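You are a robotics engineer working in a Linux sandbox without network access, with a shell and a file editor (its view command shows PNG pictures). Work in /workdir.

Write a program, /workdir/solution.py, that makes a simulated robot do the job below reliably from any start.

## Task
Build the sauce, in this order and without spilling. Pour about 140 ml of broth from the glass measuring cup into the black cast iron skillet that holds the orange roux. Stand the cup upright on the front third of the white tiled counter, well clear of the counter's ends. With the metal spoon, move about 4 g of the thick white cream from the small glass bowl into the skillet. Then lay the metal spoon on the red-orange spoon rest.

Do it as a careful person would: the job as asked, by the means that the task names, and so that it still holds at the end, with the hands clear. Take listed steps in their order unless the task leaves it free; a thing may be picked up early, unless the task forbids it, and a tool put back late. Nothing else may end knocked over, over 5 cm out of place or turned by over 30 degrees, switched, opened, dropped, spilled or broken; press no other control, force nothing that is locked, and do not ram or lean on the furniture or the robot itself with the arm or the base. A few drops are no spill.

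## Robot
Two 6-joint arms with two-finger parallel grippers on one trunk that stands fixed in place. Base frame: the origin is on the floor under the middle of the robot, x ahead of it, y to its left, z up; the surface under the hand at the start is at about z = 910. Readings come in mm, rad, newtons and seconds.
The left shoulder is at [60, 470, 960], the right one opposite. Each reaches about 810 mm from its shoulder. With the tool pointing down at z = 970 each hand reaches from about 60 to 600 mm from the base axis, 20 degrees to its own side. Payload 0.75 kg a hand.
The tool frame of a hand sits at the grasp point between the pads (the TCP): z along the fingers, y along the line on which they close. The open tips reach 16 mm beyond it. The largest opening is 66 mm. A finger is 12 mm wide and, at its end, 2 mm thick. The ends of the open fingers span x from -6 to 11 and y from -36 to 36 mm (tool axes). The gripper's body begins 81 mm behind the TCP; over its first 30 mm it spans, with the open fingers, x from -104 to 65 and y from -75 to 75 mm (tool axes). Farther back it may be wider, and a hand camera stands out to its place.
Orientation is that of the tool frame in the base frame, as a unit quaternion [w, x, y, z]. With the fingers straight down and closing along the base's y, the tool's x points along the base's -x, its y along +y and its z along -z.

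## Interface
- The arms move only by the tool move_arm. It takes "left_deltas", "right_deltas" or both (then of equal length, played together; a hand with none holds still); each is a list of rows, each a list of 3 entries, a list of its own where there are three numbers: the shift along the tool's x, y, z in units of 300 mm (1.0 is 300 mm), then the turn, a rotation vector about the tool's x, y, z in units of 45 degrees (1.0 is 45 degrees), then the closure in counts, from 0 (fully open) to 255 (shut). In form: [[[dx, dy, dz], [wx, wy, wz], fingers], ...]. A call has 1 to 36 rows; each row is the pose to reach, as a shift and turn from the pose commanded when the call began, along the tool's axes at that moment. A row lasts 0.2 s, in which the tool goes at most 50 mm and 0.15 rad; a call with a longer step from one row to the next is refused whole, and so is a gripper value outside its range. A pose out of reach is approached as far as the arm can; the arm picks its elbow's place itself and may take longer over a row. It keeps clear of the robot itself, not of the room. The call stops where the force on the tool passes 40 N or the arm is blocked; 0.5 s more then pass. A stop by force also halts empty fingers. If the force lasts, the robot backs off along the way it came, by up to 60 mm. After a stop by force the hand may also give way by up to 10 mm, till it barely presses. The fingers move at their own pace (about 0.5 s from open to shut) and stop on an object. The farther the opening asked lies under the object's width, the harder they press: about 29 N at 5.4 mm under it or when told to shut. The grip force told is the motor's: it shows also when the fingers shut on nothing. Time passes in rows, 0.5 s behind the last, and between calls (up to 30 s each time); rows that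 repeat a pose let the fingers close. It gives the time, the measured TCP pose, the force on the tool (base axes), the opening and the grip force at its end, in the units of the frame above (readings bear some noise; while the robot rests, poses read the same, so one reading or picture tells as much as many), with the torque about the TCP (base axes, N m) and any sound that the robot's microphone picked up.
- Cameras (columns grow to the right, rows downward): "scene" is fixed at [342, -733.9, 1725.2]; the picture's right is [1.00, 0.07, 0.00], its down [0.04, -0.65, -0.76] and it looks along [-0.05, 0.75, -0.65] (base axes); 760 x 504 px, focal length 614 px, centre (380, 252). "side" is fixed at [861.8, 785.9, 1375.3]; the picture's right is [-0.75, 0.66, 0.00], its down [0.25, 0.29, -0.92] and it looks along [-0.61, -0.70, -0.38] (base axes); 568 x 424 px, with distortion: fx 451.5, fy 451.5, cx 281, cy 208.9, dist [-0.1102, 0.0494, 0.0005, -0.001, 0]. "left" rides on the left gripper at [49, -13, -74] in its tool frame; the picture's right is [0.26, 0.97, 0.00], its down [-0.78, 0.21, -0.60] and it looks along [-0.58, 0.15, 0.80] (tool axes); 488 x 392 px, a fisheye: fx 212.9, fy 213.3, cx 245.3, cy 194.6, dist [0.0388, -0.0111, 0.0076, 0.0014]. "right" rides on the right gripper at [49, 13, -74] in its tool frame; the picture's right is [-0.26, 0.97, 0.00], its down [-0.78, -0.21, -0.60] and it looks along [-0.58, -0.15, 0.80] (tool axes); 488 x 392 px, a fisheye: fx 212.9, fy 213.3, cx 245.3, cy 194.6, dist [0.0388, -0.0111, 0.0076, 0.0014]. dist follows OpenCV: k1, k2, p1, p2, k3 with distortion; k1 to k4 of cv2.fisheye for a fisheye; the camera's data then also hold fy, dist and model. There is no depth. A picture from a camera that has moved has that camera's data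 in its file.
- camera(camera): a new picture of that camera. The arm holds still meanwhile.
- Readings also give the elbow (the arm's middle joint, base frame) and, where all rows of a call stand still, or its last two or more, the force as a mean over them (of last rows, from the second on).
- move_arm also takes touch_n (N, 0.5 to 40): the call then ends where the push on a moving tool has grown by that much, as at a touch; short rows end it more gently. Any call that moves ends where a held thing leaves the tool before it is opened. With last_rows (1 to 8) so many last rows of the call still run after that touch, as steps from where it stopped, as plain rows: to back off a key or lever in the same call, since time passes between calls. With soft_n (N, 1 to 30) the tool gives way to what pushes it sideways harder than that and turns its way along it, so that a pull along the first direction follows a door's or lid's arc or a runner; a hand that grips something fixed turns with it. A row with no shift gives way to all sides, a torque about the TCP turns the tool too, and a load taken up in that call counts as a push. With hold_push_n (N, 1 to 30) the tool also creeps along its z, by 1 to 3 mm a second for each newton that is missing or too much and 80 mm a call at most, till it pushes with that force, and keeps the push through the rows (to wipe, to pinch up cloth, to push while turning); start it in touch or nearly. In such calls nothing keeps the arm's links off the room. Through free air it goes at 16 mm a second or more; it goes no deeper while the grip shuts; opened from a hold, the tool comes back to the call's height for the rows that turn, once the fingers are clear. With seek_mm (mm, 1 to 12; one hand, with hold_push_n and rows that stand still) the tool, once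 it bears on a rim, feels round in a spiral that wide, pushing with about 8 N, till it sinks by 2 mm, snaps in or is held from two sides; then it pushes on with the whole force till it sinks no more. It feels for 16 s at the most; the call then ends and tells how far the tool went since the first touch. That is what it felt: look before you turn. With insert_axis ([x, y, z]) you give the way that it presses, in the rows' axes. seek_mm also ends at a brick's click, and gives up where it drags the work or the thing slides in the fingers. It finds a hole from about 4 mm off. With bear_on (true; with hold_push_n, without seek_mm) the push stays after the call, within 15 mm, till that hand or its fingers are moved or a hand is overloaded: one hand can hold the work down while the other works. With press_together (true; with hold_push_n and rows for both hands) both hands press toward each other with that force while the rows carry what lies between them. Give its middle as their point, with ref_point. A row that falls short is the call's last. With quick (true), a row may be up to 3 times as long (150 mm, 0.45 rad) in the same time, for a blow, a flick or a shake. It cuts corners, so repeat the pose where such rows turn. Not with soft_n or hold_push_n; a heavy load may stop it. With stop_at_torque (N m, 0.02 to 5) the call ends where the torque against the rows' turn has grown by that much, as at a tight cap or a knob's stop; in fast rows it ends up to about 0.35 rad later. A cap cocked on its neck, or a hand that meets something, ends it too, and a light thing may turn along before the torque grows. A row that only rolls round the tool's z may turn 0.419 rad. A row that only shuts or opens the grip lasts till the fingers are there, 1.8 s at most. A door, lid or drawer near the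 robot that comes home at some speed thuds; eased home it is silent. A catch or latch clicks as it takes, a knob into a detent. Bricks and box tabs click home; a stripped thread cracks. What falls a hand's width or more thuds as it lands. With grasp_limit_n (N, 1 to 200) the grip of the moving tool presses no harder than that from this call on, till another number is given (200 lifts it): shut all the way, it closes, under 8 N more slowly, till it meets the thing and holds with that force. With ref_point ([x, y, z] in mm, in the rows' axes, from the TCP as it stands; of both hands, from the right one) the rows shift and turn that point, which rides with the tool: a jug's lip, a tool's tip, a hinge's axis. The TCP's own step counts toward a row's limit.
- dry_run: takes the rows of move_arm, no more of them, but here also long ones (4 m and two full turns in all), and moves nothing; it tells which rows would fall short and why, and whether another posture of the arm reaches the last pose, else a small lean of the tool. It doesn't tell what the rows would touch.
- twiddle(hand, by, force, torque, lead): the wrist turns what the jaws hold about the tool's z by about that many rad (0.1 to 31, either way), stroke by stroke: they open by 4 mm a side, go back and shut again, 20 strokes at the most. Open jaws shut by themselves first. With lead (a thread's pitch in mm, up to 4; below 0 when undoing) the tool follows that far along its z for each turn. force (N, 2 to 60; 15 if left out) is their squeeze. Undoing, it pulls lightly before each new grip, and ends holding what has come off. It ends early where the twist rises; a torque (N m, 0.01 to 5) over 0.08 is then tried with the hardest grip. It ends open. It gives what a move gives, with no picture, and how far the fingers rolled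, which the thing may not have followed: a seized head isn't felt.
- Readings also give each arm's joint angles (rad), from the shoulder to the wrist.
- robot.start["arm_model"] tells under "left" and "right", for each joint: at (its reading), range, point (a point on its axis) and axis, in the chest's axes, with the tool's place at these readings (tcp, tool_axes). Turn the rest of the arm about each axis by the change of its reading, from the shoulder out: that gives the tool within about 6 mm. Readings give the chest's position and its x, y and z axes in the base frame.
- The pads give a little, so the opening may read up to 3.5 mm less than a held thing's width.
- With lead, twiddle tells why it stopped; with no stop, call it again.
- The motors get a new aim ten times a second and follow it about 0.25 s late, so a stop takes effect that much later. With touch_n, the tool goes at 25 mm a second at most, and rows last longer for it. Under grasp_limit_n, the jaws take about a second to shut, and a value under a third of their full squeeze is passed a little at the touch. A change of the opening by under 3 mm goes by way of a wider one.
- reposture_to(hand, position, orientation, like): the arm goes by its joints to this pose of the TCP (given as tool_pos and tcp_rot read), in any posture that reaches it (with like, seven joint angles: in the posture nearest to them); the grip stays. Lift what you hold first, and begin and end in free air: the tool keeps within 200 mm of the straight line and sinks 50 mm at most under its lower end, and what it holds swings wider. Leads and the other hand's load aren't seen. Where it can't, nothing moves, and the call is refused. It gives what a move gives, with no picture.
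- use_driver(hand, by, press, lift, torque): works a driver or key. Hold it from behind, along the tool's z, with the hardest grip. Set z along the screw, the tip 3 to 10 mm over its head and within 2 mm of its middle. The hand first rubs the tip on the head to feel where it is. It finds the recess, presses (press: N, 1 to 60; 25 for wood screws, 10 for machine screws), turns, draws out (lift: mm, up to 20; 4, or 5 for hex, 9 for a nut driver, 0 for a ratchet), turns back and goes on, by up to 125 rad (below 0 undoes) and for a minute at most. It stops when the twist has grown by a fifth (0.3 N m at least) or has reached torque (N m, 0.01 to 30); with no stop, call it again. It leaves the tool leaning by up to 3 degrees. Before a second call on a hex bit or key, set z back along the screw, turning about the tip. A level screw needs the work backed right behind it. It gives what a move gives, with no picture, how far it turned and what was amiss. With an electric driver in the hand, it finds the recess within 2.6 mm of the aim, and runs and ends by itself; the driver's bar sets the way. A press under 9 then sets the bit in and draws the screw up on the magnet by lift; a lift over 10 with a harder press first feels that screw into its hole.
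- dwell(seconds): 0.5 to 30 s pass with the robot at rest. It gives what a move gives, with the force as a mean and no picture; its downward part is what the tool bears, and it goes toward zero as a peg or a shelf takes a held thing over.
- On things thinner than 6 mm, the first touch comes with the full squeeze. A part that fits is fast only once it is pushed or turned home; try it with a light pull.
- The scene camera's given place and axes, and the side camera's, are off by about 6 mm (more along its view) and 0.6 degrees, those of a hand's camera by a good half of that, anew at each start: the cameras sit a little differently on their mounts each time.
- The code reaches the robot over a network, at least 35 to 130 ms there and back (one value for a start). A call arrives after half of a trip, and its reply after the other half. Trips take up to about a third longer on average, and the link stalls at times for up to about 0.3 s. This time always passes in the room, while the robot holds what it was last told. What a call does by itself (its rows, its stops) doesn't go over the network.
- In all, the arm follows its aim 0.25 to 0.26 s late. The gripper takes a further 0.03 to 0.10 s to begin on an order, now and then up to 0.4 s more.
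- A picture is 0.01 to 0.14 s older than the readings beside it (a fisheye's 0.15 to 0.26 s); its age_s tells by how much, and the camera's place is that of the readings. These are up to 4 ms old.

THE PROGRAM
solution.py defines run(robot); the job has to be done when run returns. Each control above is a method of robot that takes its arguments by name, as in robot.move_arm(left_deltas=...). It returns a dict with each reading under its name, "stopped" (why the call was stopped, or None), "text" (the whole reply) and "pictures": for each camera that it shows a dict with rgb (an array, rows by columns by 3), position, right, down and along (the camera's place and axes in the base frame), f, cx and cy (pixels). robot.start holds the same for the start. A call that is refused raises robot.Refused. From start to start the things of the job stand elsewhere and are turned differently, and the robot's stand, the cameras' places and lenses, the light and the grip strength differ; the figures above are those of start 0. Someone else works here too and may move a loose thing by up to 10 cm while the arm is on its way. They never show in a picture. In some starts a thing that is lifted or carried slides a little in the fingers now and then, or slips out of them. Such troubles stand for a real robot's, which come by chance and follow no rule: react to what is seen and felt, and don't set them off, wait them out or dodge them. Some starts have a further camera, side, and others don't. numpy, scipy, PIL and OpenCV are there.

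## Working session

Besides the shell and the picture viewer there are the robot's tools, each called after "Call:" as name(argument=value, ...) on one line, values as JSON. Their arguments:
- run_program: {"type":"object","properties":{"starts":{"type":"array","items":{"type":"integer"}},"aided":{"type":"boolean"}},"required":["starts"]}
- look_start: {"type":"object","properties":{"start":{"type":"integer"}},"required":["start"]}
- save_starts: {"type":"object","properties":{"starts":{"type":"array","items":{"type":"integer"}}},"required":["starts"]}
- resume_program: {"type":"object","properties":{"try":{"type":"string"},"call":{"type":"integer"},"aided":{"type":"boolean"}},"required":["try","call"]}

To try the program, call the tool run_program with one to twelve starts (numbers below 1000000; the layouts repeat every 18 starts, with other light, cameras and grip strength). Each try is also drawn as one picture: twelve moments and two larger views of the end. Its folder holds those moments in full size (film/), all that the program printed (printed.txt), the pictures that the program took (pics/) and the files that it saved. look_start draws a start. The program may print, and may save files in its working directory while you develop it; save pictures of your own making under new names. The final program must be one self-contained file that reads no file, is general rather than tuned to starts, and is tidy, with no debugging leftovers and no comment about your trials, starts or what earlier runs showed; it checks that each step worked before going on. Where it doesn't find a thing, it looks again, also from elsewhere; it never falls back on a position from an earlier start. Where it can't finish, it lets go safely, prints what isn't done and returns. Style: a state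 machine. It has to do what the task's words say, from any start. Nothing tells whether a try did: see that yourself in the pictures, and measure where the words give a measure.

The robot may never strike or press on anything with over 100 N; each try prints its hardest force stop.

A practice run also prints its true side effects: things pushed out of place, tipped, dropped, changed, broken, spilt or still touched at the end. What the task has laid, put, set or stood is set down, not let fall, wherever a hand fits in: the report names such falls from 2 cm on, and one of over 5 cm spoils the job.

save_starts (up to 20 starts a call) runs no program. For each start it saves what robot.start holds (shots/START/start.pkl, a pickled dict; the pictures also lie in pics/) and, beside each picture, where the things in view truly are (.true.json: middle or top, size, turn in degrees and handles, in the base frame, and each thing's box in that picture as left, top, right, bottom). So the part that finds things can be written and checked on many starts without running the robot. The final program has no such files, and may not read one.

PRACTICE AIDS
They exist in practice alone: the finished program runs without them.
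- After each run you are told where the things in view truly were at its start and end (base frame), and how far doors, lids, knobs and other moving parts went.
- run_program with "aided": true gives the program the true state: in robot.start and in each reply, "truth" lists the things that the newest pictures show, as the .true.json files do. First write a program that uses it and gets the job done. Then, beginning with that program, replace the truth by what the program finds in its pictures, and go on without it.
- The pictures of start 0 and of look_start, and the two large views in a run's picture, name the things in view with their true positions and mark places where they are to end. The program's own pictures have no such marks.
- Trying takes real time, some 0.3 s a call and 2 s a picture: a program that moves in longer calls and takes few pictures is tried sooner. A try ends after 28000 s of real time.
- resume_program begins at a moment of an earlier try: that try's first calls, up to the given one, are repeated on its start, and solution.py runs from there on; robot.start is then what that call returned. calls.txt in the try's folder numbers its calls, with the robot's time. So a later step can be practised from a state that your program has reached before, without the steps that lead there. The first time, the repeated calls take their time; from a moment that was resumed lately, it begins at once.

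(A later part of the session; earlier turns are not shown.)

Call:
run_program(starts=[10,14,22,19,21,23,26,30], aided=true)

```text
start 10: the program ran to its end; ended at 253 s after 156 calls; force stops 0; side effects: none; picture: runs/036_start10/film.png
truly, at the start (base frame, mm): measuring cup middle [420.0, -260.0, 959.0], turned -135.0 degrees; cast iron skillet middle [365.0, -85.0, 935.0], turned -135.0 degrees; front counter top [400.0, -170.0, 910.0], turned -90.0 degrees; spoon middle [370.0, 313.0, 919.0], turned 169.0 degrees; prep bowl middle [430.0, 160.0, 932.0], turned -90.0 degrees; spoon rest middle [398.0, 423.0, 917.0], turned 87.0 degrees; roasted chilli middle [596.0, -491.0, 938.0], turned -52.0 degrees; roasted chilli middle [593.0, -596.0, 938.0], turned 50.0 degrees; roasted chilli middle [666.0, -511.0, 939.0], turned -110.0 degrees; roasted chilli middle [659.0, -625.0, 938.0], turned 125.0 degrees
truly, at the end (base frame, mm): measuring cup middle [388.0, -260.0, 959.0], turned -135.0 degrees; cast iron skillet middle [365.0, -85.0, 935.0], turned -135.0 degrees; front counter top [400.0, -170.0, 910.0], turned -90.0 degrees; spoon middle [403.0, 421.0, 926.0], turned 176.0 degrees; prep bowl middle [430.0, 160.0, 932.0], turned -90.0 degrees; spoon rest middle [398.0, 423.0, 917.0], turned 87.0 degrees; roasted chilli middle [596.0, -491.0, 938.0], turned -52.0 degrees; roasted chilli middle [593.0, -596.0, 938.0], turned 50.0 degrees; stove oven dial middle [312.0, 735.0, 833.0], turned to 0.0 degrees (shut 0.0, open 260.0); roasted chilli middle [666.0, -511.0, 939.0], turned -110.0 degrees
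truly, parts that move: top drawer slides from 0 (shut) to 475 (open) mm: 0 at the start, 0 to 0 on the way, 0 at the end; stove oven dial turns from 0 (shut) to 260 (open) degrees: 0 at the start, 0 to 0 on the way, 0 at the end; cooker dial turns from 0 (shut) to 120 (open) degrees: 0 at the start, 0 to 0 on the way, 0 at the end
142 ml of broth are poured, and the cup stands upright.
scoop: the bowl of cream is not seen
3.8 g of cream are in the skillet.
The sauce is built.
wall 1188 began 20:42:46

start 14: the program ran to its end; ended at 250 s after 149 calls; force stops 0; side effects: none; picture: runs/036_start14/film.png
truly, at the start (base frame, mm): measuring cup middle [420.0, -210.0, 959.0], turned -135.0 degrees; cast iron skillet middle [365.0, -35.0, 935.0], turned -135.0 degrees; front counter top [400.0, -120.0, 910.0], turned -90.0 degrees; spoon middle [443.0, 355.0, 919.0], turned -23.0 degrees; prep bowl middle [430.0, 210.0, 932.0], turned -90.0 degrees; spoon rest middle [410.0, 485.0, 917.0], turned -90.0 degrees; roasted chilli middle [596.0, -441.0, 938.0], turned -52.0 degrees; roasted chilli middle [593.0, -546.0, 938.0], turned 50.0 degrees; roasted chilli middle [666.0, -461.0, 939.0], turned -110.0 degrees; roasted chilli middle [659.0, -575.0, 938.0], turned 125.0 degrees; wooden board middle [665.0, -565.0, 919.0], turned -89.0 degrees
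truly, at the end (base frame, mm): measuring cup middle [386.0, -209.0, 959.0], turned -127.0 degrees; cast iron skillet middle [365.0, -35.0, 935.0], turned -135.0 degrees; front counter top [400.0, -120.0, 910.0], turned -90.0 degrees; spoon middle [407.0, 483.0, 923.0], turned -2.0 degrees; prep bowl middle [430.0, 210.0, 932.0], turned -90.0 degrees; spoon rest middle [410.0, 485.0, 917.0], turned -90.0 degrees; roasted chilli middle [596.0, -441.0, 938.0], turned -52.0 degrees; roasted chilli middle [593.0, -546.0, 938.0], turned 50.0 degrees
truly, parts that move: top drawer slides from 0 (shut) to 475 (open) mm: 0 at the start, 0 to 0 on the way, 0 at the end; cooker dial turns from 0 (shut) to 120 (open) degrees: 0 at the start, 0 to 0 on the way, 0 at the end; stove oven dial turns from 0 (shut) to 260 (open) degrees: 0 at the start, 0 to 0 on the way, 0 at the end
141 ml of broth are poured, and the cup stands upright.
6.1 g of cream are in the skillet.
The sauce is built.
wall 1243 began 20:42:55

start 22: the program ran to its end; ended at 198 s after 116 calls; force stops 0; side effects: none; picture: runs/036_start22/film.png
truly, at the start (base frame, mm): measuring cup middle [370.0, -210.0, 959.0], turned -135.0 degrees; cast iron skillet middle [315.0, -35.0, 935.0], turned -135.0 degrees; front counter top [350.0, -120.0, 910.0], turned -90.0 degrees; spoon middle [297.0, 334.0, 919.0], turned 4.0 degrees; prep bowl middle [380.0, 210.0, 932.0], turned -90.0 degrees; spoon rest middle [385.0, 520.0, 917.0], turned 137.0 degrees; roasted chilli middle [546.0, -441.0, 938.0], turned -52.0 degrees; roasted chilli middle [543.0, -546.0, 938.0], turned 50.0 degrees; roasted chilli middle [616.0, -461.0, 939.0], turned -110.0 degrees; roasted chilli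 middle [609.0, -575.0, 938.0], turned 125.0 degrees; wooden board middle [615.0, -565.0, 919.0], turned -89.0 degrees; top drawer middle [455.0, 430.0, 780.0], slid to 0.0 (shut 0.0, open 475.0); roasted chilli middle [684.0, -439.0, 936.0], turned -78.0 degrees; sausage half slice middle [656.0, 362.0, 935.0], turned -178.0 degrees; roasted chilli middle [678.0, -562.0, 937.0], turned 68.0 degrees; sausage slice middle [645.0, 427.0, 935.0], turned -23.0 degrees
truly, at the end (base frame, mm): measuring cup middle [340.0, -209.0, 959.0], turned -122.0 degrees; cast iron skillet middle [315.0, -35.0, 935.0], turned -135.0 degrees; front counter top [350.0, -120.0, 910.0], turned -90.0 degrees; spoon middle [393.0, 520.0, 926.0], turned -136.0 degrees; prep bowl middle [380.0, 210.0, 932.0], turned -90.0 degrees; spoon rest middle [385.0, 520.0, 917.0], turned 137.0 degrees; roasted chilli middle [546.0, -441.0, 938.0], turned -52.0 degrees; roasted chilli middle [543.0, -546.0, 938.0], turned 50.0 degrees; roasted chilli middle [616.0, -461.0, 939.0], turned -110.0 degrees; roasted chilli middle [609.0, -575.0, 938.0], turned 125.0 degrees; wooden board middle [615.0, -565.0, 919.0], turned -89.0 degrees; top drawer middle [455.0, 430.0, 780.0], slid to 0.0 (shut 0.0, open 475.0); sausage slice middle [645.0, 427.0, 935.0], turned -23.0 degrees
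truly, parts that move: top drawer slides from 0 (shut) to 475 (open) mm: 0 at the start, 0 to 0 on the way, 0 at the end; cooker dial turns from 0 (shut) to 120 (open) degrees: 0 at the start, 0 to 0 on the way, 0 at the end; second drawer slides from 0 (shut) to 475 (open) mm: 0 at the start, 0 to 0 on the way, 0 at the end
143 ml of broth are poured, and the cup stands upright.
3.3 g of cream are in the skillet.
The sauce is built.
wall 967 began 20:44:46

start 19: the program ran to its end; ended at 197 s after 116 calls; force stops 0; side effects: none; picture: runs/036_start19/film.png
truly, at the start (base frame, mm): measuring cup middle [370.0, -210.0, 959.0], turned -135.0 degrees; cast iron skillet middle [315.0, -35.0, 935.0], turned -135.0 degrees; front counter top [350.0, -120.0, 910.0], turned -90.0 degrees; spoon middle [368.0, 381.0, 919.0], turned -3.0 degrees; prep bowl middle [380.0, 210.0, 932.0], turned -90.0 degrees; spoon rest middle [373.0, 498.0, 917.0], turned 90.0 degrees; roasted chilli middle [546.0, -441.0, 938.0], turned -52.0 degrees; roasted chilli middle [543.0, -546.0, 938.0], turned 50.0 degrees; roasted chilli middle [616.0, -461.0, 939.0], turned -110.0 degrees; roasted chilli middle [609.0, -575.0, 938.0], turned 125.0 degrees; wooden board middle [615.0, -565.0, 919.0], turned -89.0 degrees; roasted chilli middle [684.0, -439.0, 936.0], turned -78.0 degrees; roasted chilli middle [678.0, -562.0, 937.0], turned 68.0 degrees
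truly, at the end (base frame, mm): measuring cup middle [342.0, -208.0, 959.0], turned -122.0 degrees; cast iron skillet middle [315.0, -35.0, 935.0], turned -135.0 degrees; front counter top [350.0, -120.0, 910.0], turned -90.0 degrees; spoon middle [377.0, 497.0, 926.0], turned 179.0 degrees; prep bowl middle [380.0, 210.0, 932.0], turned -90.0 degrees; spoon rest middle [373.0, 498.0, 917.0], turned 89.0 degrees; roasted chilli middle [546.0, -441.0, 938.0], turned -52.0 degrees; roasted chilli middle [543.0, -546.0, 938.0], turned 50.0 degrees; roasted chilli middle [616.0, -461.0, 939.0], turned -110.0 degrees; roasted chilli middle [609.0, -575.0, 938.0], turned 125.0 degrees; wooden board middle [615.0, -565.0, 919.0], turned -89.0 degrees; top drawer middle [455.0, 430.0, 780.0], slid to 0.0 (shut 0.0, open 475.0); sausage slice middle [645.0, 427.0, 935.0], turned -23.0 degrees
truly, parts that move: top drawer slides from 0 (shut) to 475 (open) mm: 0 at the start, 0 to 0 on the way, 0 at the end; cooker dial turns from 0 (shut) to 120 (open) degrees: 0 at the start, 0 to 0 on the way, 0 at the end; second drawer slides from 0 (shut) to 475 (open) mm: 0 at the start, 0 to 0 on the way, 0 at the end
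133 ml of broth are poured, and the cup stands upright.
3.8 g of cream are in the skillet.
The sauce is built.
wall 1005 began 20:43:39

start 21: the program ran to its end; ended at 209 s after 125 calls; force stops 0; side effects: none; picture: runs/036_start21/film.png
truly, at the start (base frame, mm): measuring cup middle [420.0, -260.0, 959.0], turned -135.0 degrees; cast iron skillet middle [365.0, -85.0, 935.0], turned -135.0 degrees; front counter top [400.0, -170.0, 910.0], turned -90.0 degrees; spoon middle [447.0, 331.0, 919.0], turned -166.0 degrees; prep bowl middle [430.0, 160.0, 932.0], turned -90.0 degrees; spoon rest middle [410.0, 435.0, 917.0], turned -90.0 degrees; roasted chilli middle [596.0, -491.0, 938.0], turned -52.0 degrees; roasted chilli middle [593.0, -596.0, 938.0], turned 50.0 degrees; roasted chilli middle [666.0, -511.0, 939.0], turned -110.0 degrees; roasted chilli middle [659.0, -625.0, 938.0], turned 125.0 degrees
truly, at the end (base frame, mm): measuring cup middle [388.0, -257.0, 959.0], turned -135.0 degrees; cast iron skillet middle [365.0, -85.0, 935.0], turned -135.0 degrees; front counter top [400.0, -170.0, 910.0], turned -90.0 degrees; spoon middle [447.0, 331.0, 919.0], turned -166.0 degrees; prep bowl middle [430.0, 160.0, 932.0], turned -90.0 degrees; spoon rest middle [410.0, 435.0, 917.0], turned -90.0 degrees; roasted chilli middle [596.0, -491.0, 938.0], turned -52.0 degrees; sausage slice middle [695.0, 377.0, 935.0], turned -23.0 degrees; sausage half slice middle [706.0, 312.0, 935.0], turned -178.0 degrees; roasted chilli middle [593.0, -596.0, 938.0], turned 50.0 degrees; sausage half slice middle [711.0, 356.0, 934.0], turned 100.0 degrees; sausage slice middle [722.0, 395.0, 934.0], turned 44.0 degrees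; sausage half slice middle [727.0, 304.0, 935.0], turned 178.0 degrees; shrimp piece middle [720.0, 245.0, 936.0], turned 179.0 degrees; sausage slice middle [729.0, 399.0, 941.0], turned -156.0 degrees; sausage slice middle [738.0, 353.0, 941.0], turned 3.0 degrees
truly, parts that move: top drawer slides from 0 (shut) to 475 (open) mm: 0 at the start, 0 to 0 on the way, 0 at the end; stove oven dial turns from 0 (shut) to 260 (open) degrees: 0 at the start, 0 to 0 on the way, 0 at the end; cooker dial turns from 0 (shut) to 120 (open) degrees: 0 at the start, 0 to 0 on the way, 0 at the end
136 ml of broth are poured, and the cup stands upright.
take_spoon: the left arm cannot reach [ 461.  334. 1070.]
take_spoon: the left arm cannot reach [ 458.  336. 1070.]
take_spoon: the left arm cannot reach [ 460.  335. 1070.]
take_spoon: the left arm cannot reach [ 458.  336. 1070.]
take_spoon: the left arm cannot reach [ 458.  334. 1070.]
Not done: the cream is not in the skillet; the spoon is not on its rest.
wall 900 began 20:44:52

start 23: the program ran to its end; ended at 191 s after 112 calls; force stops 0; side effects: none; picture: runs/036_start23/film.png
truly, at the start (base frame, mm): measuring cup middle [370.0, -310.0, 959.0], turned -135.0 degrees; cast iron skillet middle [315.0, -135.0, 935.0], turned -135.0 degrees; front counter top [350.0, -220.0, 910.0], turned -90.0 degrees; spoon middle [346.0, 224.0, 919.0], turned 4.0 degrees; prep bowl middle [380.0, 110.0, 932.0], turned -90.0 degrees; spoon rest middle [308.0, 370.0, 917.0], turned 82.0 degrees
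truly, at the end (base frame, mm): measuring cup middle [338.0, -305.0, 959.0], turned -136.0 degrees; cast iron skillet middle [315.0, -135.0, 935.0], turned -135.0 degrees; front counter top [350.0, -220.0, 910.0], turned -90.0 degrees; spoon middle [313.0, 370.0, 926.0], turned 166.0 degrees; prep bowl middle [380.0, 110.0, 932.0], turned -90.0 degrees; spoon rest middle [308.0, 370.0, 917.0], turned 82.0 degrees; roasted chilli middle [546.0, -541.0, 938.0], turned -52.0 degrees; stove oven dial middle [262.0, 685.0, 833.0], turned to 0.0 degrees (shut 0.0, open 260.0); roasted chilli middle [543.0, -646.0, 938.0], turned 50.0 degrees; burner grate middle [430.0, 765.0, 909.0], turned -90.0 degrees; roasted chilli middle [616.0, -561.0, 939.0], turned -110.0 degrees; sausage slice middle [645.0, 326.0, 935.0], turned -23.0 degrees
truly, parts that move: top drawer slides from 0 (shut) to 475 (open) mm: 0 at the start, 0 to 0 on the way, 0 at the end; stove oven dial turns from 0 (shut) to 260 (open) degrees: 0 at the start, 0 to 0 on the way, 0 at the end; cooker dial turns from 0 (shut) to 120 (open) degrees: 0 at the start, 0 to 0 on the way, 0 at the end
143 ml of broth are poured, and the cup stands upright.
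4.0 g of cream are in the skillet.
The sauce is built.
wall 997 began 20:43:37

start 26: the program ran to its end; ended at 477 s after 310 calls; force stops 0; side effects: spilled 15 ml or g; something was spilt; picture: runs/036_start26/film.png
truly, at the start (base frame, mm): measuring cup middle [370.0, -210.0, 959.0], turned -135.0 degrees; cast iron skillet middle [315.0, -35.0, 935.0], turned -135.0 degrees; front counter top [350.0, -120.0, 910.0], turned -90.0 degrees; spoon middle [255.0, 311.0, 919.0], turned 84.0 degrees; prep bowl middle [399.0, 310.0, 932.0], turned -18.0 degrees; spoon rest middle [342.0, 500.0, 917.0], turned -89.0 degrees; roasted chilli middle [546.0, -441.0, 938.0], turned -52.0 degrees; roasted chilli middle [543.0, -546.0, 938.0], turned 50.0 degrees; roasted chilli middle [616.0, -461.0, 939.0], turned -110.0 degrees; roasted chilli middle [609.0, -575.0, 938.0], turned 125.0 degrees; wooden board middle [615.0, -565.0, 919.0], turned -89.0 degrees; sausage half slice middle [656.0, 362.0, 935.0], turned -178.0 degrees; shrimp piece middle [670.0, 295.0, 936.0], turned 179.0 degrees; sausage slice middle [645.0, 427.0, 935.0], turned -23.0 degrees; shrimp piece middle [674.0, 242.0, 935.0], turned -102.0 degrees; shrimp piece middle [678.0, 278.0, 935.0], turned 176.0 degrees
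truly, at the end (base frame, mm): measuring cup middle [342.0, -211.0, 959.0], turned -123.0 degrees; cast iron skillet middle [315.0, -35.0, 935.0], turned -135.0 degrees; front counter top [350.0, -120.0, 910.0], turned -90.0 degrees; spoon middle [330.0, 349.0, 919.0], turned 73.0 degrees; prep bowl middle [421.0, 298.0, 932.0], turned -18.0 degrees; spoon rest middle [342.0, 500.0, 917.0], turned -89.0 degrees; top drawer middle [455.0, 430.0, 780.0], slid to 0.0 (shut 0.0, open 475.0); roasted chilli middle [546.0, -441.0, 938.0], turned -52.0 degrees; roasted chilli middle [543.0, -546.0, 938.0], turned 50.0 degrees; sausage slice middle [645.0, 427.0, 935.0], turned -23.0 degrees; sausage half slice middle [656.0, 362.0, 935.0], turned -178.0 degrees; sausage half slice middle [661.0, 406.0, 934.0], turned 100.0 degrees; shrimp piece middle [670.0, 295.0, 936.0], turned 179.0 degrees; sausage half slice middle [677.0, 354.0, 935.0], turned 178.0 degrees; shrimp piece middle [678.0, 278.0, 935.0], turned 176.0 degrees; shrimp piece middle [684.0, 311.0, 936.0], turned 179.0 degrees
truly, parts that move: top drawer slides from 0 (shut) to 475 (open) mm: 0 at the start, 0 to 0 on the way, 0 at the end; cooker dial turns from 0 (shut) to 120 (open) degrees: 0 at the start, 0 to 0 on the way, 0 at the end; second drawer slides from 0 (shut) to 475 (open) mm: 0 at the start, 0 to 0 on the way, 0 at the end
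135 ml of broth are poured, and the cup stands upright.
scoop: the bowl of cream is not seen
scoop: the bowl of cream is not seen
scoop: the bowl does not stay where it was seen
scoop: the bowl does not stay where it was seen
scoop: the bowl does not stay where it was seen
Not done: the cream is not in the skillet; the spoon is not on its rest.
wall 2035 began 20:43:50

start 30: the program ran to its end; ended at 397 s after 234 calls; force stops 0; side effects: none; picture: runs/036_start30/film.png
truly, at the start (base frame, mm): measuring cup middle [420.0, -160.0, 959.0], turned -135.0 degrees; cast iron skillet middle [365.0, 15.0, 935.0], turned -135.0 degrees; front counter top [400.0, -70.0, 910.0], turned -90.0 degrees; spoon middle [386.0, 420.0, 919.0], turned 165.0 degrees; prep bowl middle [430.0, 260.0, 932.0], turned -90.0 degrees; spoon rest middle [410.0, 535.0, 917.0], turned -90.0 degrees; roasted chilli middle [593.0, -496.0, 938.0], turned 50.0 degrees; roasted chilli middle [596.0, -391.0, 938.0], turned -52.0 degrees; roasted chilli middle [659.0, -525.0, 938.0], turned 125.0 degrees; roasted chilli middle [666.0, -411.0, 939.0], turned -110.0 degrees; wooden board middle [665.0, -515.0, 919.0], turned -89.0 degrees
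truly, at the end (base frame, mm): measuring cup middle [387.0, -159.0, 959.0], turned -123.0 degrees; cast iron skillet middle [365.0, 15.0, 935.0], turned -135.0 degrees; front counter top [400.0, -70.0, 910.0], turned -90.0 degrees; spoon middle [406.0, 534.0, 926.0], turned 0.0 degrees; prep bowl middle [444.0, 238.0, 934.0], turned -92.0 degrees; spoon rest middle [410.0, 535.0, 917.0], turned -90.0 degrees; roasted chilli middle [593.0, -496.0, 938.0], turned 50.0 degrees; roasted chilli middle [596.0, -391.0, 938.0], turned -52.0 degrees; roasted chilli middle [659.0, -525.0, 938.0], turned 125.0 degrees
truly, parts that move: top drawer slides from 0 (shut) to 475 (open) mm: 0 at the start, 0 to 0 on the way, 0 at the end; cooker dial turns from 0 (shut) to 120 (open) degrees: 0 at the start, 0 to 0 on the way, 0 at the end; stove oven dial turns from 0 (shut) to 260 (open) degrees: 0 at the start, 0 to 0 on the way, 0 at the end
125 ml of broth are poured, and the cup stands upright.
take_spoon: the spoon is not seen
scoop: the bowl of cream is not seen
scoop: the left arm cannot reach [375. 251. 997.]
while letting go: the spoon has turned in the fingers
3.4 g of cream are in the skillet.
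The sauce is built.
wall 1926 began 20:44:00
```

```bash
cd /workdir; ls; wc -l src/*.py; cat build.sh; cat dev/d.sh; cat dev/ed.py; ls runs | tail -30
```

```text
build.sh
dev
pics
runs
shots
solution.py
src
src_v1
start0
  177 src/a_base.py
  268 src/b_arm.py
  148 src/c_fit.py
  128 src/d_cup.py
  123 src/e_find.py
   59 src/f_spoon.py
  504 src/g_job.py
   69 src/x1.py
   40 src/x2.py
   36 src/x3.py
   19 src/x4.py
   17 src/x5.py
   26 src/x6.py
   80 src/z_rec.py
   20 src/z_res.py
 1714 total
#!/bin/sh
cd /workdir/src; cat a_base.py c_fit.py e_find.py b_arm.py d_cup.py f_spoon.py g_job.py "$@" > ../solution.py
#!/bin/sh
# d.sh RUN START [regex]
grep -v 'survey\|rise' /workdir/runs/$(printf %03d $1)_start$2/debug.txt | sed 's/ q \[[^]]*\]//; s/rot \[[^]]*\]//; s/\.0\b//g; s/  */ /g' | grep -E "${3:-.}" | cut -c1-200
def sub(f,a,b,n=1):
    f='/workdir/src/'+f
    s=open(f).read(); assert s.count(a)>=1,(f,a); open(f,'w').write(s.replace(a,b) if n==0 else s.replace(a,b,n))
def between(f,a,b,new):
    f='/workdir/src/'+f
    s=open(f).read(); i=s.index(a); j=s.index(b,i); open(f,'w').write(s[:i]+new+s[j:])
030_start12
031_start1
031_start12
031_start16
031_start3
031_start5
031_start9
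032_start3
033_start16
034_start16
035_start10
035_start11
035_start13
035_start14
035_start15
035_start17
035_start18
035_start20
035_start22
035_start25
035_start27
035_start6
036_start10
036_start14
036_start19
036_start21
036_start22
036_start23
036_start26
036_start30
```

```bash
cd /workdir; cat src/g_job.py
```

```text
# ---------------------------------------------------------------- the job

SURVEY = [((370, 420, 1150), -10, 86, 0), ((350, 260, 1150), 20, 45, 50), ((350, 140, 1150), -30, 84, -20),
          ((350, 130, 1150), -100, 48, -120), ((400, 290, 1150), -30, 42, -160), ((360, 330, 1150), -20, 90, -100)]
SURVEY_SHIFTS = [(0, 0, 0), (-40, 70, 10), (10, -25, -20)]
SPOON_SLIDE = ([1.2, 0.5, 0.8, 0.7, 1.5, 2], [5, 1, 2, 1.5, 8, 4])
TRIES = 5


class Job:
    """The state machine: each state does one step, checks it, and returns the next state."""

    def __init__(self, robot):
        self.robot = robot
        self.right, self.left = Arm(robot, "right"), Arm(robot, "left")
        self.cup = self.pan = self.left_pan = self.spoon = self.bowl = self.rest = self.cup_place = None
        self.cup_hold = self.spoon_hold = self.first_level = self.dip_z = None
        self.level, self.lip_setback, self.load, self.cream = 70.0, 0.0, 0.0, 0.0
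        self.undone = ["the broth is not poured", "the cup is not stood at the front of the counter",
                       "the cream is not in the skillet", "the spoon is not on its rest"]

    def run(self):
        state, failures = self.find_spoon, Counter()
        while state is not None:
            try:
                state = state()
            except (Trouble, self.robot.Refused) as trouble:
                print(f"{state.__name__}: {trouble}")
                failures[state.__name__] += 1
                resume = self.let_go()
                tries = 2 if state in (self.find_cup, self.find_spoon) else TRIES
                state = resume if failures[state.__name__] < tries else None
        print("Not done: " + "; ".join(self.undone) + "." if self.undone else "The sauce is built.")

    def let_go(self):
        """Puts down what a hand holds, clears the hand, and tells from which state the job can go on."""
        for _ in range(3):
            try:
                (self.put_spoon_back if self.cup_done() else self.put_cup_down)()
                break
            except (Trouble, self.robot.Refused) as trouble:
                print(f"while letting go: {trouble}")
        return self.find_spoon if self.cup_done() or self.spoon is None else self.find_cup

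    # ------------------------------------------------------------ looking and moving

    def park(self, arm):
        arm.swing(Pose([280, arm.chain.shoulder[1], 1160], tool_axes(0, 90)))

    def rise(self, arm):
        if arm.goal().pos[2] < COUNTER_Z + 120:
            arm.go(arm.goal() @ Pose([0, 0, -60]))
        arm.grip = OPEN
        arm.go(arm.goal().shifted(max(0, COUNTER_Z + 220 - arm.goal().pos[2]) * UP))

    def survey(self, arm, *shapes):
        """Views of the counter on the arm's side, and the things in them; if one is missing, from elsewhere."""
        side = np.sign(arm.chain.shoulder[1])
        self.park(self.left if arm is self.right else self.right)
        for shift in SURVEY_SHIFTS:
            views = []
            for place, yaw, pitch, roll in SURVEY:
                arm.swing(Pose(np.add(place, shift) * [1, side, 1], tool_axes(side * yaw, pitch, side * roll)))
                views.append(arm.look())
            try:
                if not arm.calibrated:
                    arm.calibrate(views)
                return views, *(self.find(shape, views) for shape in shapes)
            except Trouble as trouble:
                print(f"survey: {trouble}")
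        raise Trouble(f"looking again on the {arm.side} has not helped")

    @staticmethod
    def find(shape, views, guess=None, enough=0.6):
        best = max((shape.sight(view, guess, enough) for view in views), key=lambda sighting: sighting.sureness)
        if best.sureness < SURE:
            raise Trouble(f"the {shape.name} is not seen")
        return best.pose

    @staticmethod
    def hover(arm, place, short, height, pitch):
        """Brings the camera, uppermost on the hand, to a height over a place or so far short of it."""
        yaw = bearing(place - arm.chain.shoulder)
        eye = place - short * heading(yaw) + height * UP
        arm.swing(Pose.placing(arm.mount.pos, eye, tool_axes(yaw + np.copysign(20, arm.aim[5]), pitch, 180)), 0.7)

    @staticmethod
    def within_wrist_range(arm, poses_at):
        """The least turn away from the ideal heading at which the wrist reaches all of some poses on one side."""
        for swerve in sorted(range(-16, 17), key=abs):
            solutions = [arm.solve(pose, 0.07) for pose in poses_at(swerve)]
            if all(angles is not None for angles in solutions) and np.ptp([q[5] for q in solutions]) < 2:
                return swerve
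        raise Trouble(f"it is out of the {arm.side} arm's reach")

    # ------------------------------------------------------------ the broth

    def poured(self):
        return cup_volume(self.first_level or self.level) - cup_volume(self.level)

    def broth_missing(self):
        return self.poured() < 0.88 * BROTH_ML

    def cup_done(self):
        return len(self.undone) <= 2

    def find_cup(self):
        views, self.pan, self.cup = self.survey(self.right, pan_shape(self.poured()), cup_shape(self.level))
        if self.cup_place is None:
            self.cup_place = place_for_cup(views, self.cup, self.pan)
        return self.check_pan

    def check_pan(self):
        """Looks at the skillet with both hands; the left one stays, to watch it while the cup hides it."""
        self.hover(self.right, self.pan.pos, 120, 270, 50)
        self.hover(self.left, self.pan.pos, 150, 290, 48)
        self.pan = self.find(pan_shape(self.poured()), [self.right.look()], self.pan)
        self.left_pan = self.find(pan_shape(self.poured()), [self.left.look()], self.pan)
        dbg('pan', self.pan.pos, self.left_pan.pos)
        return self.check_cup

    def check_cup(self):
        """Looks straight down on the standing cup, to see what is left to do with it."""
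        for _ in range(3):
            self.hover(self.right, self.cup.pos, 0, 255, 72)
            view = self.right.look()
            self.cup = self.find(cup_shape(self.level), [view], self.cup)
            if apart(self.cup.pos, view.pose.pos) < 25:
                break
        self.cup, self.level = measure_standing_cup(view, self.cup, self.level)
        self.first_level = self.first_level or self.level
        dbg('standing', self.cup.pos, self.cup.yaw, self.level, self.poured())
        if self.broth_missing() or apart(self.cup.pos, self.cup_place) > 50:
            return self.take_cup
        print(f"{self.poured():.0f} ml of broth are poured, and the cup stands upright.")
        self.undone = self.undone[-2:]
        self.park(self.right)
        return self.take_spoon

    def take_cup(self):
        arm, shape = self.right, cup_shape(self.level)

        def grasp(swerve, back=0.0):
            return self.cup @ Pose.about(CUP_BAR, attitude(swerve)) @ CUP_GRASP @ Pose([0, 0, -back])

        swerve = self.within_wrist_range(arm, lambda turned: [grasp(turned), grasp(turned, 100)])
        if abs(arm.solve(grasp(swerve, 100))[5] - arm.aim[5]) > 1:
            arm.swing(grasp(swerve, 100).shifted(100 * UP))
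        for back, grip in ((100, OPEN), (50, AJAR)):
            arm.grip = grip
            arm.go(grasp(swerve, back))
            arm.settle(3)
            seen = shape.sight(arm.look(), self.cup, 0.4)
            dbg('before', seen.sureness, seen.pose.pos - self.cup.pos, swerve)
            if seen.sureness < 0.35 or apart(seen.pose.pos, self.cup.pos) > 12:
                self.cup = seen.pose if seen.sureness > SURE else self.cup
                self.rise(arm)
                return self.check_cup
            self.cup = Pose(seen.pose.pos, self.cup.rot)
        for push in (8, 13, 18):
            arm.go(grasp(swerve).shifted(push * heading(self.cup.yaw)), step=10, learn=False)
            arm.set_grip(SHUT, 5)
            if 2.5 < arm.width() <= 4.9:
                break
            arm.set_grip(AJAR)
        else:
            raise Trouble("the cup's handle does not come to lie behind the pads")
        hold = (Pose.about(CUP_BAR, attitude(swerve)) @ CUP_GRASP).inverse()
        seen = measure_held_cup(arm.look(), hold, self.level, 0.2, CUP_BAR, [2, 1, 2, 3, 0.4, 0.3])
        dbg('held', seen.support, seen.hold.inverse()(FINGERTIP), seen.level)
        self.cup_hold = seen.hold if seen.support > 0.42 else hold
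        self.cup = standing((arm.goal() @ self.cup_hold).pos, (arm.goal() @ self.cup_hold).yaw)
        self.carry_cup(self.cup.pos + 30 * UP, self.cup.yaw, step=10)
        self.watch_cup()
        if abs((CUP_GRASP @ self.cup_hold).pitch) > 8:
            raise Trouble("the cup hangs askew in the fingers")
        self.carry_cup(self.cup.pos + 80 * UP, self.cup.yaw, step=20)
        return self.pour if self.broth_missing() else self.stand_cup

    def carry_cup(self, place, yaw, **options):
        self.right.go(Pose(place, attitude(yaw)) @ self.cup_hold.inverse(), **options)

    def feel_cup(self):
        if not 1.5 < self.right.width() < 6.2:
            raise Trouble("the cup's handle has slipped from behind the pads")

    def watch_cup(self, level_spread=0.5):
        """Looks at the held cup, notes how far it has slid, and gives the broth's level."""
        self.feel_cup()
        view = self.right.look()
        seen = track_held_cup(view, self.cup_hold, self.level, level_spread)
        dbg('watch', seen.support, self.right.width(), seen.hold.inverse()(FINGERTIP), (view.tool @ seen.hold).pitch, (CUP_GRASP @ seen.hold).pitch, self.level, seen.level)
        if seen.support < 0.42:
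            return self.level
        self.cup_hold = seen.hold
        return seen.level

    def watch_pan(self):
        """Takes note if the skillet has been moved since the left hand last saw it."""
        view = self.left.look().without((self.right.pose() @ self.cup_hold)(CUP_BODY))
        before, self.left_pan = self.left_pan, self.find(pan_shape(self.poured()), [view], self.left_pan)
        shift = (self.left_pan.pos - before.pos) * [1, 1, 0]
        dbg('pan shift', shift)
        self.pan = self.pan.shifted(shift)
        return np.linalg.norm(shift) > 8

    def cup_tilt(self):
        return (self.right.goal() @ self.cup_hold).pitch

    def cup_heading(self, place):
        return bearing(place - self.right.chain.shoulder) + np.copysign(13, self.right.aim[5])

    def pouring(self, tilt):
        """The tool's pose with the cup's lip over the skillet and its foot clear of the skillet's rim and handle."""
        yaw, angle = self.cup_heading(self.pan.pos), np.radians(tilt)
        lip = self.pan.pos - self.lip_setback * heading(yaw) + (64 + 96 * np.cos(angle) - 19 * np.sin(angle)) * UP
        return Pose.placing(CUP_LIP, lip, attitude(yaw, tilt)) @ self.cup_hold.inverse()

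    def bring_cup_over_pan(self):
        """Holds the cup upright, with its lip as near to the skillet's middle as the wrist can pour from."""
        for _ in range(3):
            self.feel_cup()
            for self.lip_setback in range(20, 86, 5):
                if self.right.solve(self.pouring(51), 0.02) is not None:
                    break
            dbg('setback', self.lip_setback)
            self.right.go(self.pouring(0).shifted(8 * UP), step=25)
            if not self.watch_pan():
                return
        raise Trouble("the skillet does not stay where it was seen")

    def tip_cup(self, tilt, rate, hold=1):
        """Tips the cup to a tilt, at about so many degrees a second."""
        start = self.cup_tilt()
        rows = int(abs(tilt - start) / rate * 5) + 2
        self.right.trace([self.pouring(start + (tilt - start) * t) for t in ease(rows)], hold=hold)

    def pour(self):
        """Pours most of the broth at once and the rest in small steps, reading the level after each."""
        self.bring_cup_over_pan()
        self.feel_cup()
        self.tip_cup(tilt_keeping(self.level) - 5, 12)
        self.watch_cup()
        tilt, hold = tilt_keeping(cup_level(cup_volume(self.level) - 0.85 * (BROTH_ML - self.poured()))), 8
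        for _ in range(12):
            self.tip_cup(tilt, 6, hold)
            reached = (self.right.pose() @ self.cup_hold).pitch
            self.level = min(self.level, level_kept(reached))
            self.level = self.watch_cup(3)
            missing = BROTH_ML - self.poured()
            dbg('tilted', tilt, reached, self.level, self.poured())
            if missing < 7:
                break
            tilt, hold = self.cup_tilt() + min(2.6, (missing - 4) / 13), 4
        self.tip_cup(0, 14)
        return self.stand_cup

    def stand_cup(self):
        if apart(self.cup_place, self.pan.pos) < 200:
            self.cup_place[1] = self.pan.pos[1] - 200
        self.cup = standing(self.cup_place)
        self.put_cup_down()
        return self.check_cup

    def put_cup_down(self):
        """Sets the held cup upright at the place of self.cup, and takes the hand off it."""
        arm = self.right
        if self.cup_hold is not None and arm.width() > 1.5:
            if self.cup_tilt() > 12:
                self.tip_cup(0, 14)
            place, yaw = self.cup.pos, self.cup_heading(self.cup.pos)
            self.carry_cup(place + 80 * UP, yaw, step=25)
            self.carry_cup(place + 30 * UP, yaw, step=20)
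            with suppress(Trouble):
                self.level = self.watch_cup(2)
            self.carry_cup(place + 12 * UP, yaw, step=12)
            with suppress(Trouble):
                self.carry_cup(place - 4 * UP, yaw, step=6, learn=False)
            self.cup = standing(place, yaw)
        self.cup_hold = None
        if arm.grip == SHUT:
            arm.set_grip(AJAR)
            arm.go(arm.goal() @ Pose([0, 0, -50]), step=20)
        self.rise(arm)

    # ------------------------------------------------------------ the cream

    def cream_missing(self):
        return self.cream < 0.7 * CREAM_G

    def find_spoon(self):
        _, self.spoon, self.rest, self.bowl = self.survey(self.left, SPOON, REST, BOWL)
        return self.take_spoon if self.cup_done() else self.find_cup

    def at_spoon(self, spoon, height, grasp=SPOON_GRASP):
        """The tool's pose for a spoon that lies so, or above it, turned as little as the wrist needs."""
        def poses_at(swerve):
            tool = spoon @ Pose.about(SPOON_PINCH, attitude(swerve)) @ grasp
            return [tool, tool.shifted(130 * UP)]

        return poses_at(self.within_wrist_range(self.left, poses_at))[0].shifted(height * UP)

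    def move_left(self, goal, **options):
        """Goes straight where the wrist's range allows it, and else round by the joints, high up."""
        arm = self.left
        end = arm.solve(goal)
        if end is None or abs(end[5] - arm.aim[5]) > 0.8 or arm.goal().angle_to(goal) > 0.8:
            top = COUNTER_Z + 160
            arm.go(arm.goal().shifted(max(0, top - arm.goal().pos[2]) * UP))
            arm.swing(goal.shifted(max(0, top - goal.pos[2]) * UP), 0.7)
        arm.go(goal, **options)

    def take_spoon(self):
        arm, heights = self.left, [130, 45, 16]
        for _ in range(10):
            arm.grip = OPEN if len(heights) == 3 else AJAR
            self.move_left(self.at_spoon(self.spoon, heights[0]))
            arm.settle(4 if len(heights) > 1 else 1.5)
            before, self.spoon = self.spoon, self.find(SPOON, [arm.look()], self.spoon)
            if apart(before.pos, self.spoon.pos) > 20 or before.angle_to(self.spoon) > 0.2:
                arm.go(arm.goal().shifted((130 - heights[0]) * UP))
                heights = [130, 45, 16]
            elif len(heights) > 1:
                heights.pop(0)
            else:
                break
        else:
            raise Trouble("the spoon does not stay where it was seen")
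        arm.go(self.at_spoon(self.spoon, 0), step=8)
        arm.settle(1.2)
        arm.set_grip(SHUT, 4)
        self.spoon_hold = SPOON_GRASP.inverse()
        away = np.zeros(3)
        if self.bowl is not None and apart(self.spoon(SPOON_DISH), self.bowl.pos) < 100:
            away = 25 * unit((self.spoon(SPOON_DISH) - self.bowl.pos) * [1, 1, 0])
        arm.go(arm.goal().shifted(18 * UP + away), step=12)
        self.watch_spoon()
        arm.go(arm.goal().shifted(100 * UP))
        return self.scoop if self.cream_missing() else self.lay_spoon

    def watch_spoon(self):
        """Looks at the held spoon and notes how far it has slid; gives the view, and the view without the spoon."""
        view = self.left.look()
        if self.left.width() < 0.8:
            raise Trouble("the spoon is not in the fingers")
        for spread in SPOON_SLIDE:
            hold, support = measure_held_spoon(view, self.spoon_hold, spread)
            if support > 0.65:
                break
        dbg('spoon', support, self.left.width(), (SPOON_GRASP @ hold)(SPOON_TIP), (SPOON_GRASP @ hold).pitch)
        if support < 0.4 or self.left.width() < 2.5:
            raise Trouble("the spoon has turned in the fingers")
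        self.spoon_hold = hold
        return view, view.without(*[(view.tool @ hold)(outline.points) for outline in SPOON.outlines])

    def spooning(self, point, place, yaw, tilt, roll=0.0):
        """The tool's pose with a point of the spoon at a place."""
        return Pose.placing(point, place, attitude(yaw, tilt, roll)) @ self.spoon_hold.inverse()

    def spoon_heading(self, place):
        return bearing(place - self.left.chain.shoulder) + 22

    def in_bowl(self, ahead, height, tilt):
        """The tool's pose with the spoon's tip so far beyond the bowl's middle and so high over the cream."""
        yaw = self.spoon_heading(self.bowl.pos)
        return self.spooning(SPOON_TIP, self.bowl.pos + ahead * heading(yaw) + (CREAM_Z + height) * UP, yaw, tilt)

    def watch_bowl(self):
        """Brings the spoon's tip close over the cream, and makes sure of the bowl's place on the way."""
        for _ in range(3):
            if self.dip_z is None:
                self.move_left(self.in_bowl(0, 90, 12))
                self.bowl = self.find(BOWL, [self.watch_spoon()[1]], self.bowl, 0.4)
                self.left.go(self.in_bowl(17, 60, 25), about=self.spoon_hold(SPOON_TIP), hold=0, learn=False)
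            self.left.go(self.in_bowl(17, 16, 30), about=self.spoon_hold(SPOON_TIP))
            seen = BOWL.fit(self.watch_spoon()[1], self.bowl, 0.25)
            dbg('bowl', seen.sureness, seen.pose.pos - self.bowl.pos)
            if seen.sureness > 0.35:
                self.bowl = seen.pose
                self.dip_z = self.dip_z or self.bowl.pos[2] + CREAM_Z - DIP_DEPTH
                return
            self.dip_z = None
        raise Trouble("the bowl does not stay where it was seen")

    def dip(self):
        """Dips the spoon, raises its tip to dip_z, and brings it out briskly, as the cream slides off a slow one."""
        arm, depth = self.left, float(np.clip(self.bowl.pos[2] + CREAM_Z - self.dip_z, 3, 15))
        arm.trace([self.in_bowl(17 + 3 * t, 16 - (19 + depth) * t, 30) for t in [*ease(5), 1, 1]]
                  + [self.in_bowl(20, 3 * t - 3 - depth, 30) for t in ease(3)], hold=3, learn=False)
        dbg('dipped', self.dip_z, (arm.pose() @ self.spoon_hold)(SPOON_TIP)[2], self.bowl.pos[2] + CREAM_Z)
        arm.trace([self.in_bowl(22, 45 - depth, 22), self.in_bowl(26, 55, 3), self.in_bowl(28, 68, -8),
                   self.in_bowl(28, 76, -14)], hold=7, learn=False, quick=True)

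    def scoop(self):
        """Dips the spoon, each time deeper or less deep, until it bears the cream that is missing."""
        wanted, self.dip_z = CREAM_G - self.cream, None
        for attempt in range(8):
            self.watch_bowl()
            self.dip()
            self.load = cream_on_spoon(self.watch_spoon()[0], self.spoon_hold)
            dbg('load', self.load)
            if abs(self.load - wanted) < 0.7 + 0.06 * attempt:
                return self.drop_cream
            if spoon_is_loose(self.spoon_hold):
                raise Trouble("the spoon has slid in the fingers")
            self.dip_z += float(np.clip((self.load - wanted) / GRAMS_PER_MM, -2, 2))
        raise Trouble("the spoon does not take up the right amount of cream")

    def carry_spoon(self, place, tilt, roll=0.0, **options):
        """Brings the spoon's head over a place on the counter."""
        goal = self.spooning(SPOON_DISH, place + 115 * UP, self.spoon_heading(place) - 0.4 * roll, tilt, roll)
        self.left.go(goal, about=self.spoon_hold(SPOON_DISH), **{"swivel": 0.13, **options})

    def empty_spoon(self, place):
        """Rolls the spoon on its side over a place until the cream has dropped off."""
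        for _ in range(3):
            self.carry_spoon(place, 0, 90, hold=16)
            self.carry_spoon(place, -5, swivel=0.28, quick=True)
            self.load = cream_on_spoon(self.watch_spoon()[0], self.spoon_hold)
            if self.load < 0.5:
                return
        raise Trouble("the cream does not leave the spoon")

    def drop_cream(self):
        for _ in range(3):
            before = self.left_pan.pos
            place = before - 42 * unit((before - self.left.chain.shoulder) * [1, 1, 0])
            self.carry_spoon(place, -8)
            view, around = self.watch_spoon()
            self.left_pan = self.find(pan_shape(self.poured()), [around], self.left_pan, 0.3)
            dbg('pan', self.left_pan.pos - before)
            if apart(before, self.left_pan.pos) < 20:
                break
        else:
            raise Trouble("the skillet does not stay where it was seen")
        self.load = cream_on_spoon(view, self.spoon_hold) or self.load
        dbg('load', self.load)
        self.cream += self.load
        self.empty_spoon(place)
        if self.cream_missing():
            return self.scoop
        print(f"{self.cream:.1f} g of cream are in the skillet.")
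        self.undone = self.undone[-1:]
        return self.lay_spoon

    def laying_grasp(self):
        """The tool on the spoon, at its first slant: a spoon that has turned is turned back by what it is laid on."""
        return Pose.placing(FINGERTIP, self.spoon_hold.inverse()(FINGERTIP), SPOON_GRASP.rot)

    def lay_spoon(self):
        arm, heights = self.left, [130, 55]
        for _ in range(8):
            self.move_left(self.at_spoon(self.rest, heights[0], self.laying_grasp()))
            _, around = self.watch_spoon()
            before, self.rest = self.rest, self.find(REST, [around], self.rest, 0.3)
            if apart(before.pos, self.rest.pos) > 25 or before.angle_to(self.rest) > 0.2:
                arm.go(arm.goal().shifted((130 - heights[0]) * UP))
                heights = [130, 55]
            elif len(heights) > 1:
                heights.pop(0)
            else:
                break
        else:
            raise Trouble("the spoon rest does not stay where it was seen")
        self.spoon = self.rest.shifted(4 * UP)
        self.put_spoon_back()
        return self.check_spoon

    def put_spoon_back(self):
        """Lays the held spoon at the pose of self.spoon, and takes the hand off it."""
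        arm = self.left
        if self.spoon_hold is not None and arm.width() > 0.8:
            if self.load > 0.5:
                self.load = 0.0
                self.carry_spoon(self.bowl.pos, -8)
                self.empty_spoon(self.bowl.pos)
            grasp = self.laying_grasp()
            if apart(arm.goal().pos, self.spoon.pos) > 50:
                self.move_left(self.at_spoon(self.spoon, 130, grasp))
            arm.go(self.at_spoon(self.spoon, 22, grasp), step=25)
            with suppress(Trouble):
                arm.go(self.at_spoon(self.spoon, -1, grasp), step=8, learn=False)
        self.spoon_hold = None
        if arm.grip == SHUT:
            arm.set_grip(185)
            arm.go(arm.goal().shifted(30 * UP), step=15)
        arm.grip = OPEN
        arm.go(arm.goal().shifted(max(0, COUNTER_Z + 160 - arm.goal().pos[2]) * UP))

    def check_spoon(self):
        view = self.left.look()
        self.rest, self.spoon = self.find(REST, [view], self.rest), self.find(SPOON, [view], self.spoon)
        lying = self.rest.inverse() @ self.spoon
        if np.hypot(*lying.pos[:2]) > 25 or abs(lying.yaw) > 15:
            raise Trouble("the spoon does not lie on its rest")
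        self.undone = []
        with suppress(Trouble):
            self.park(self.left)


def run(robot):
    Job(robot).run()
```

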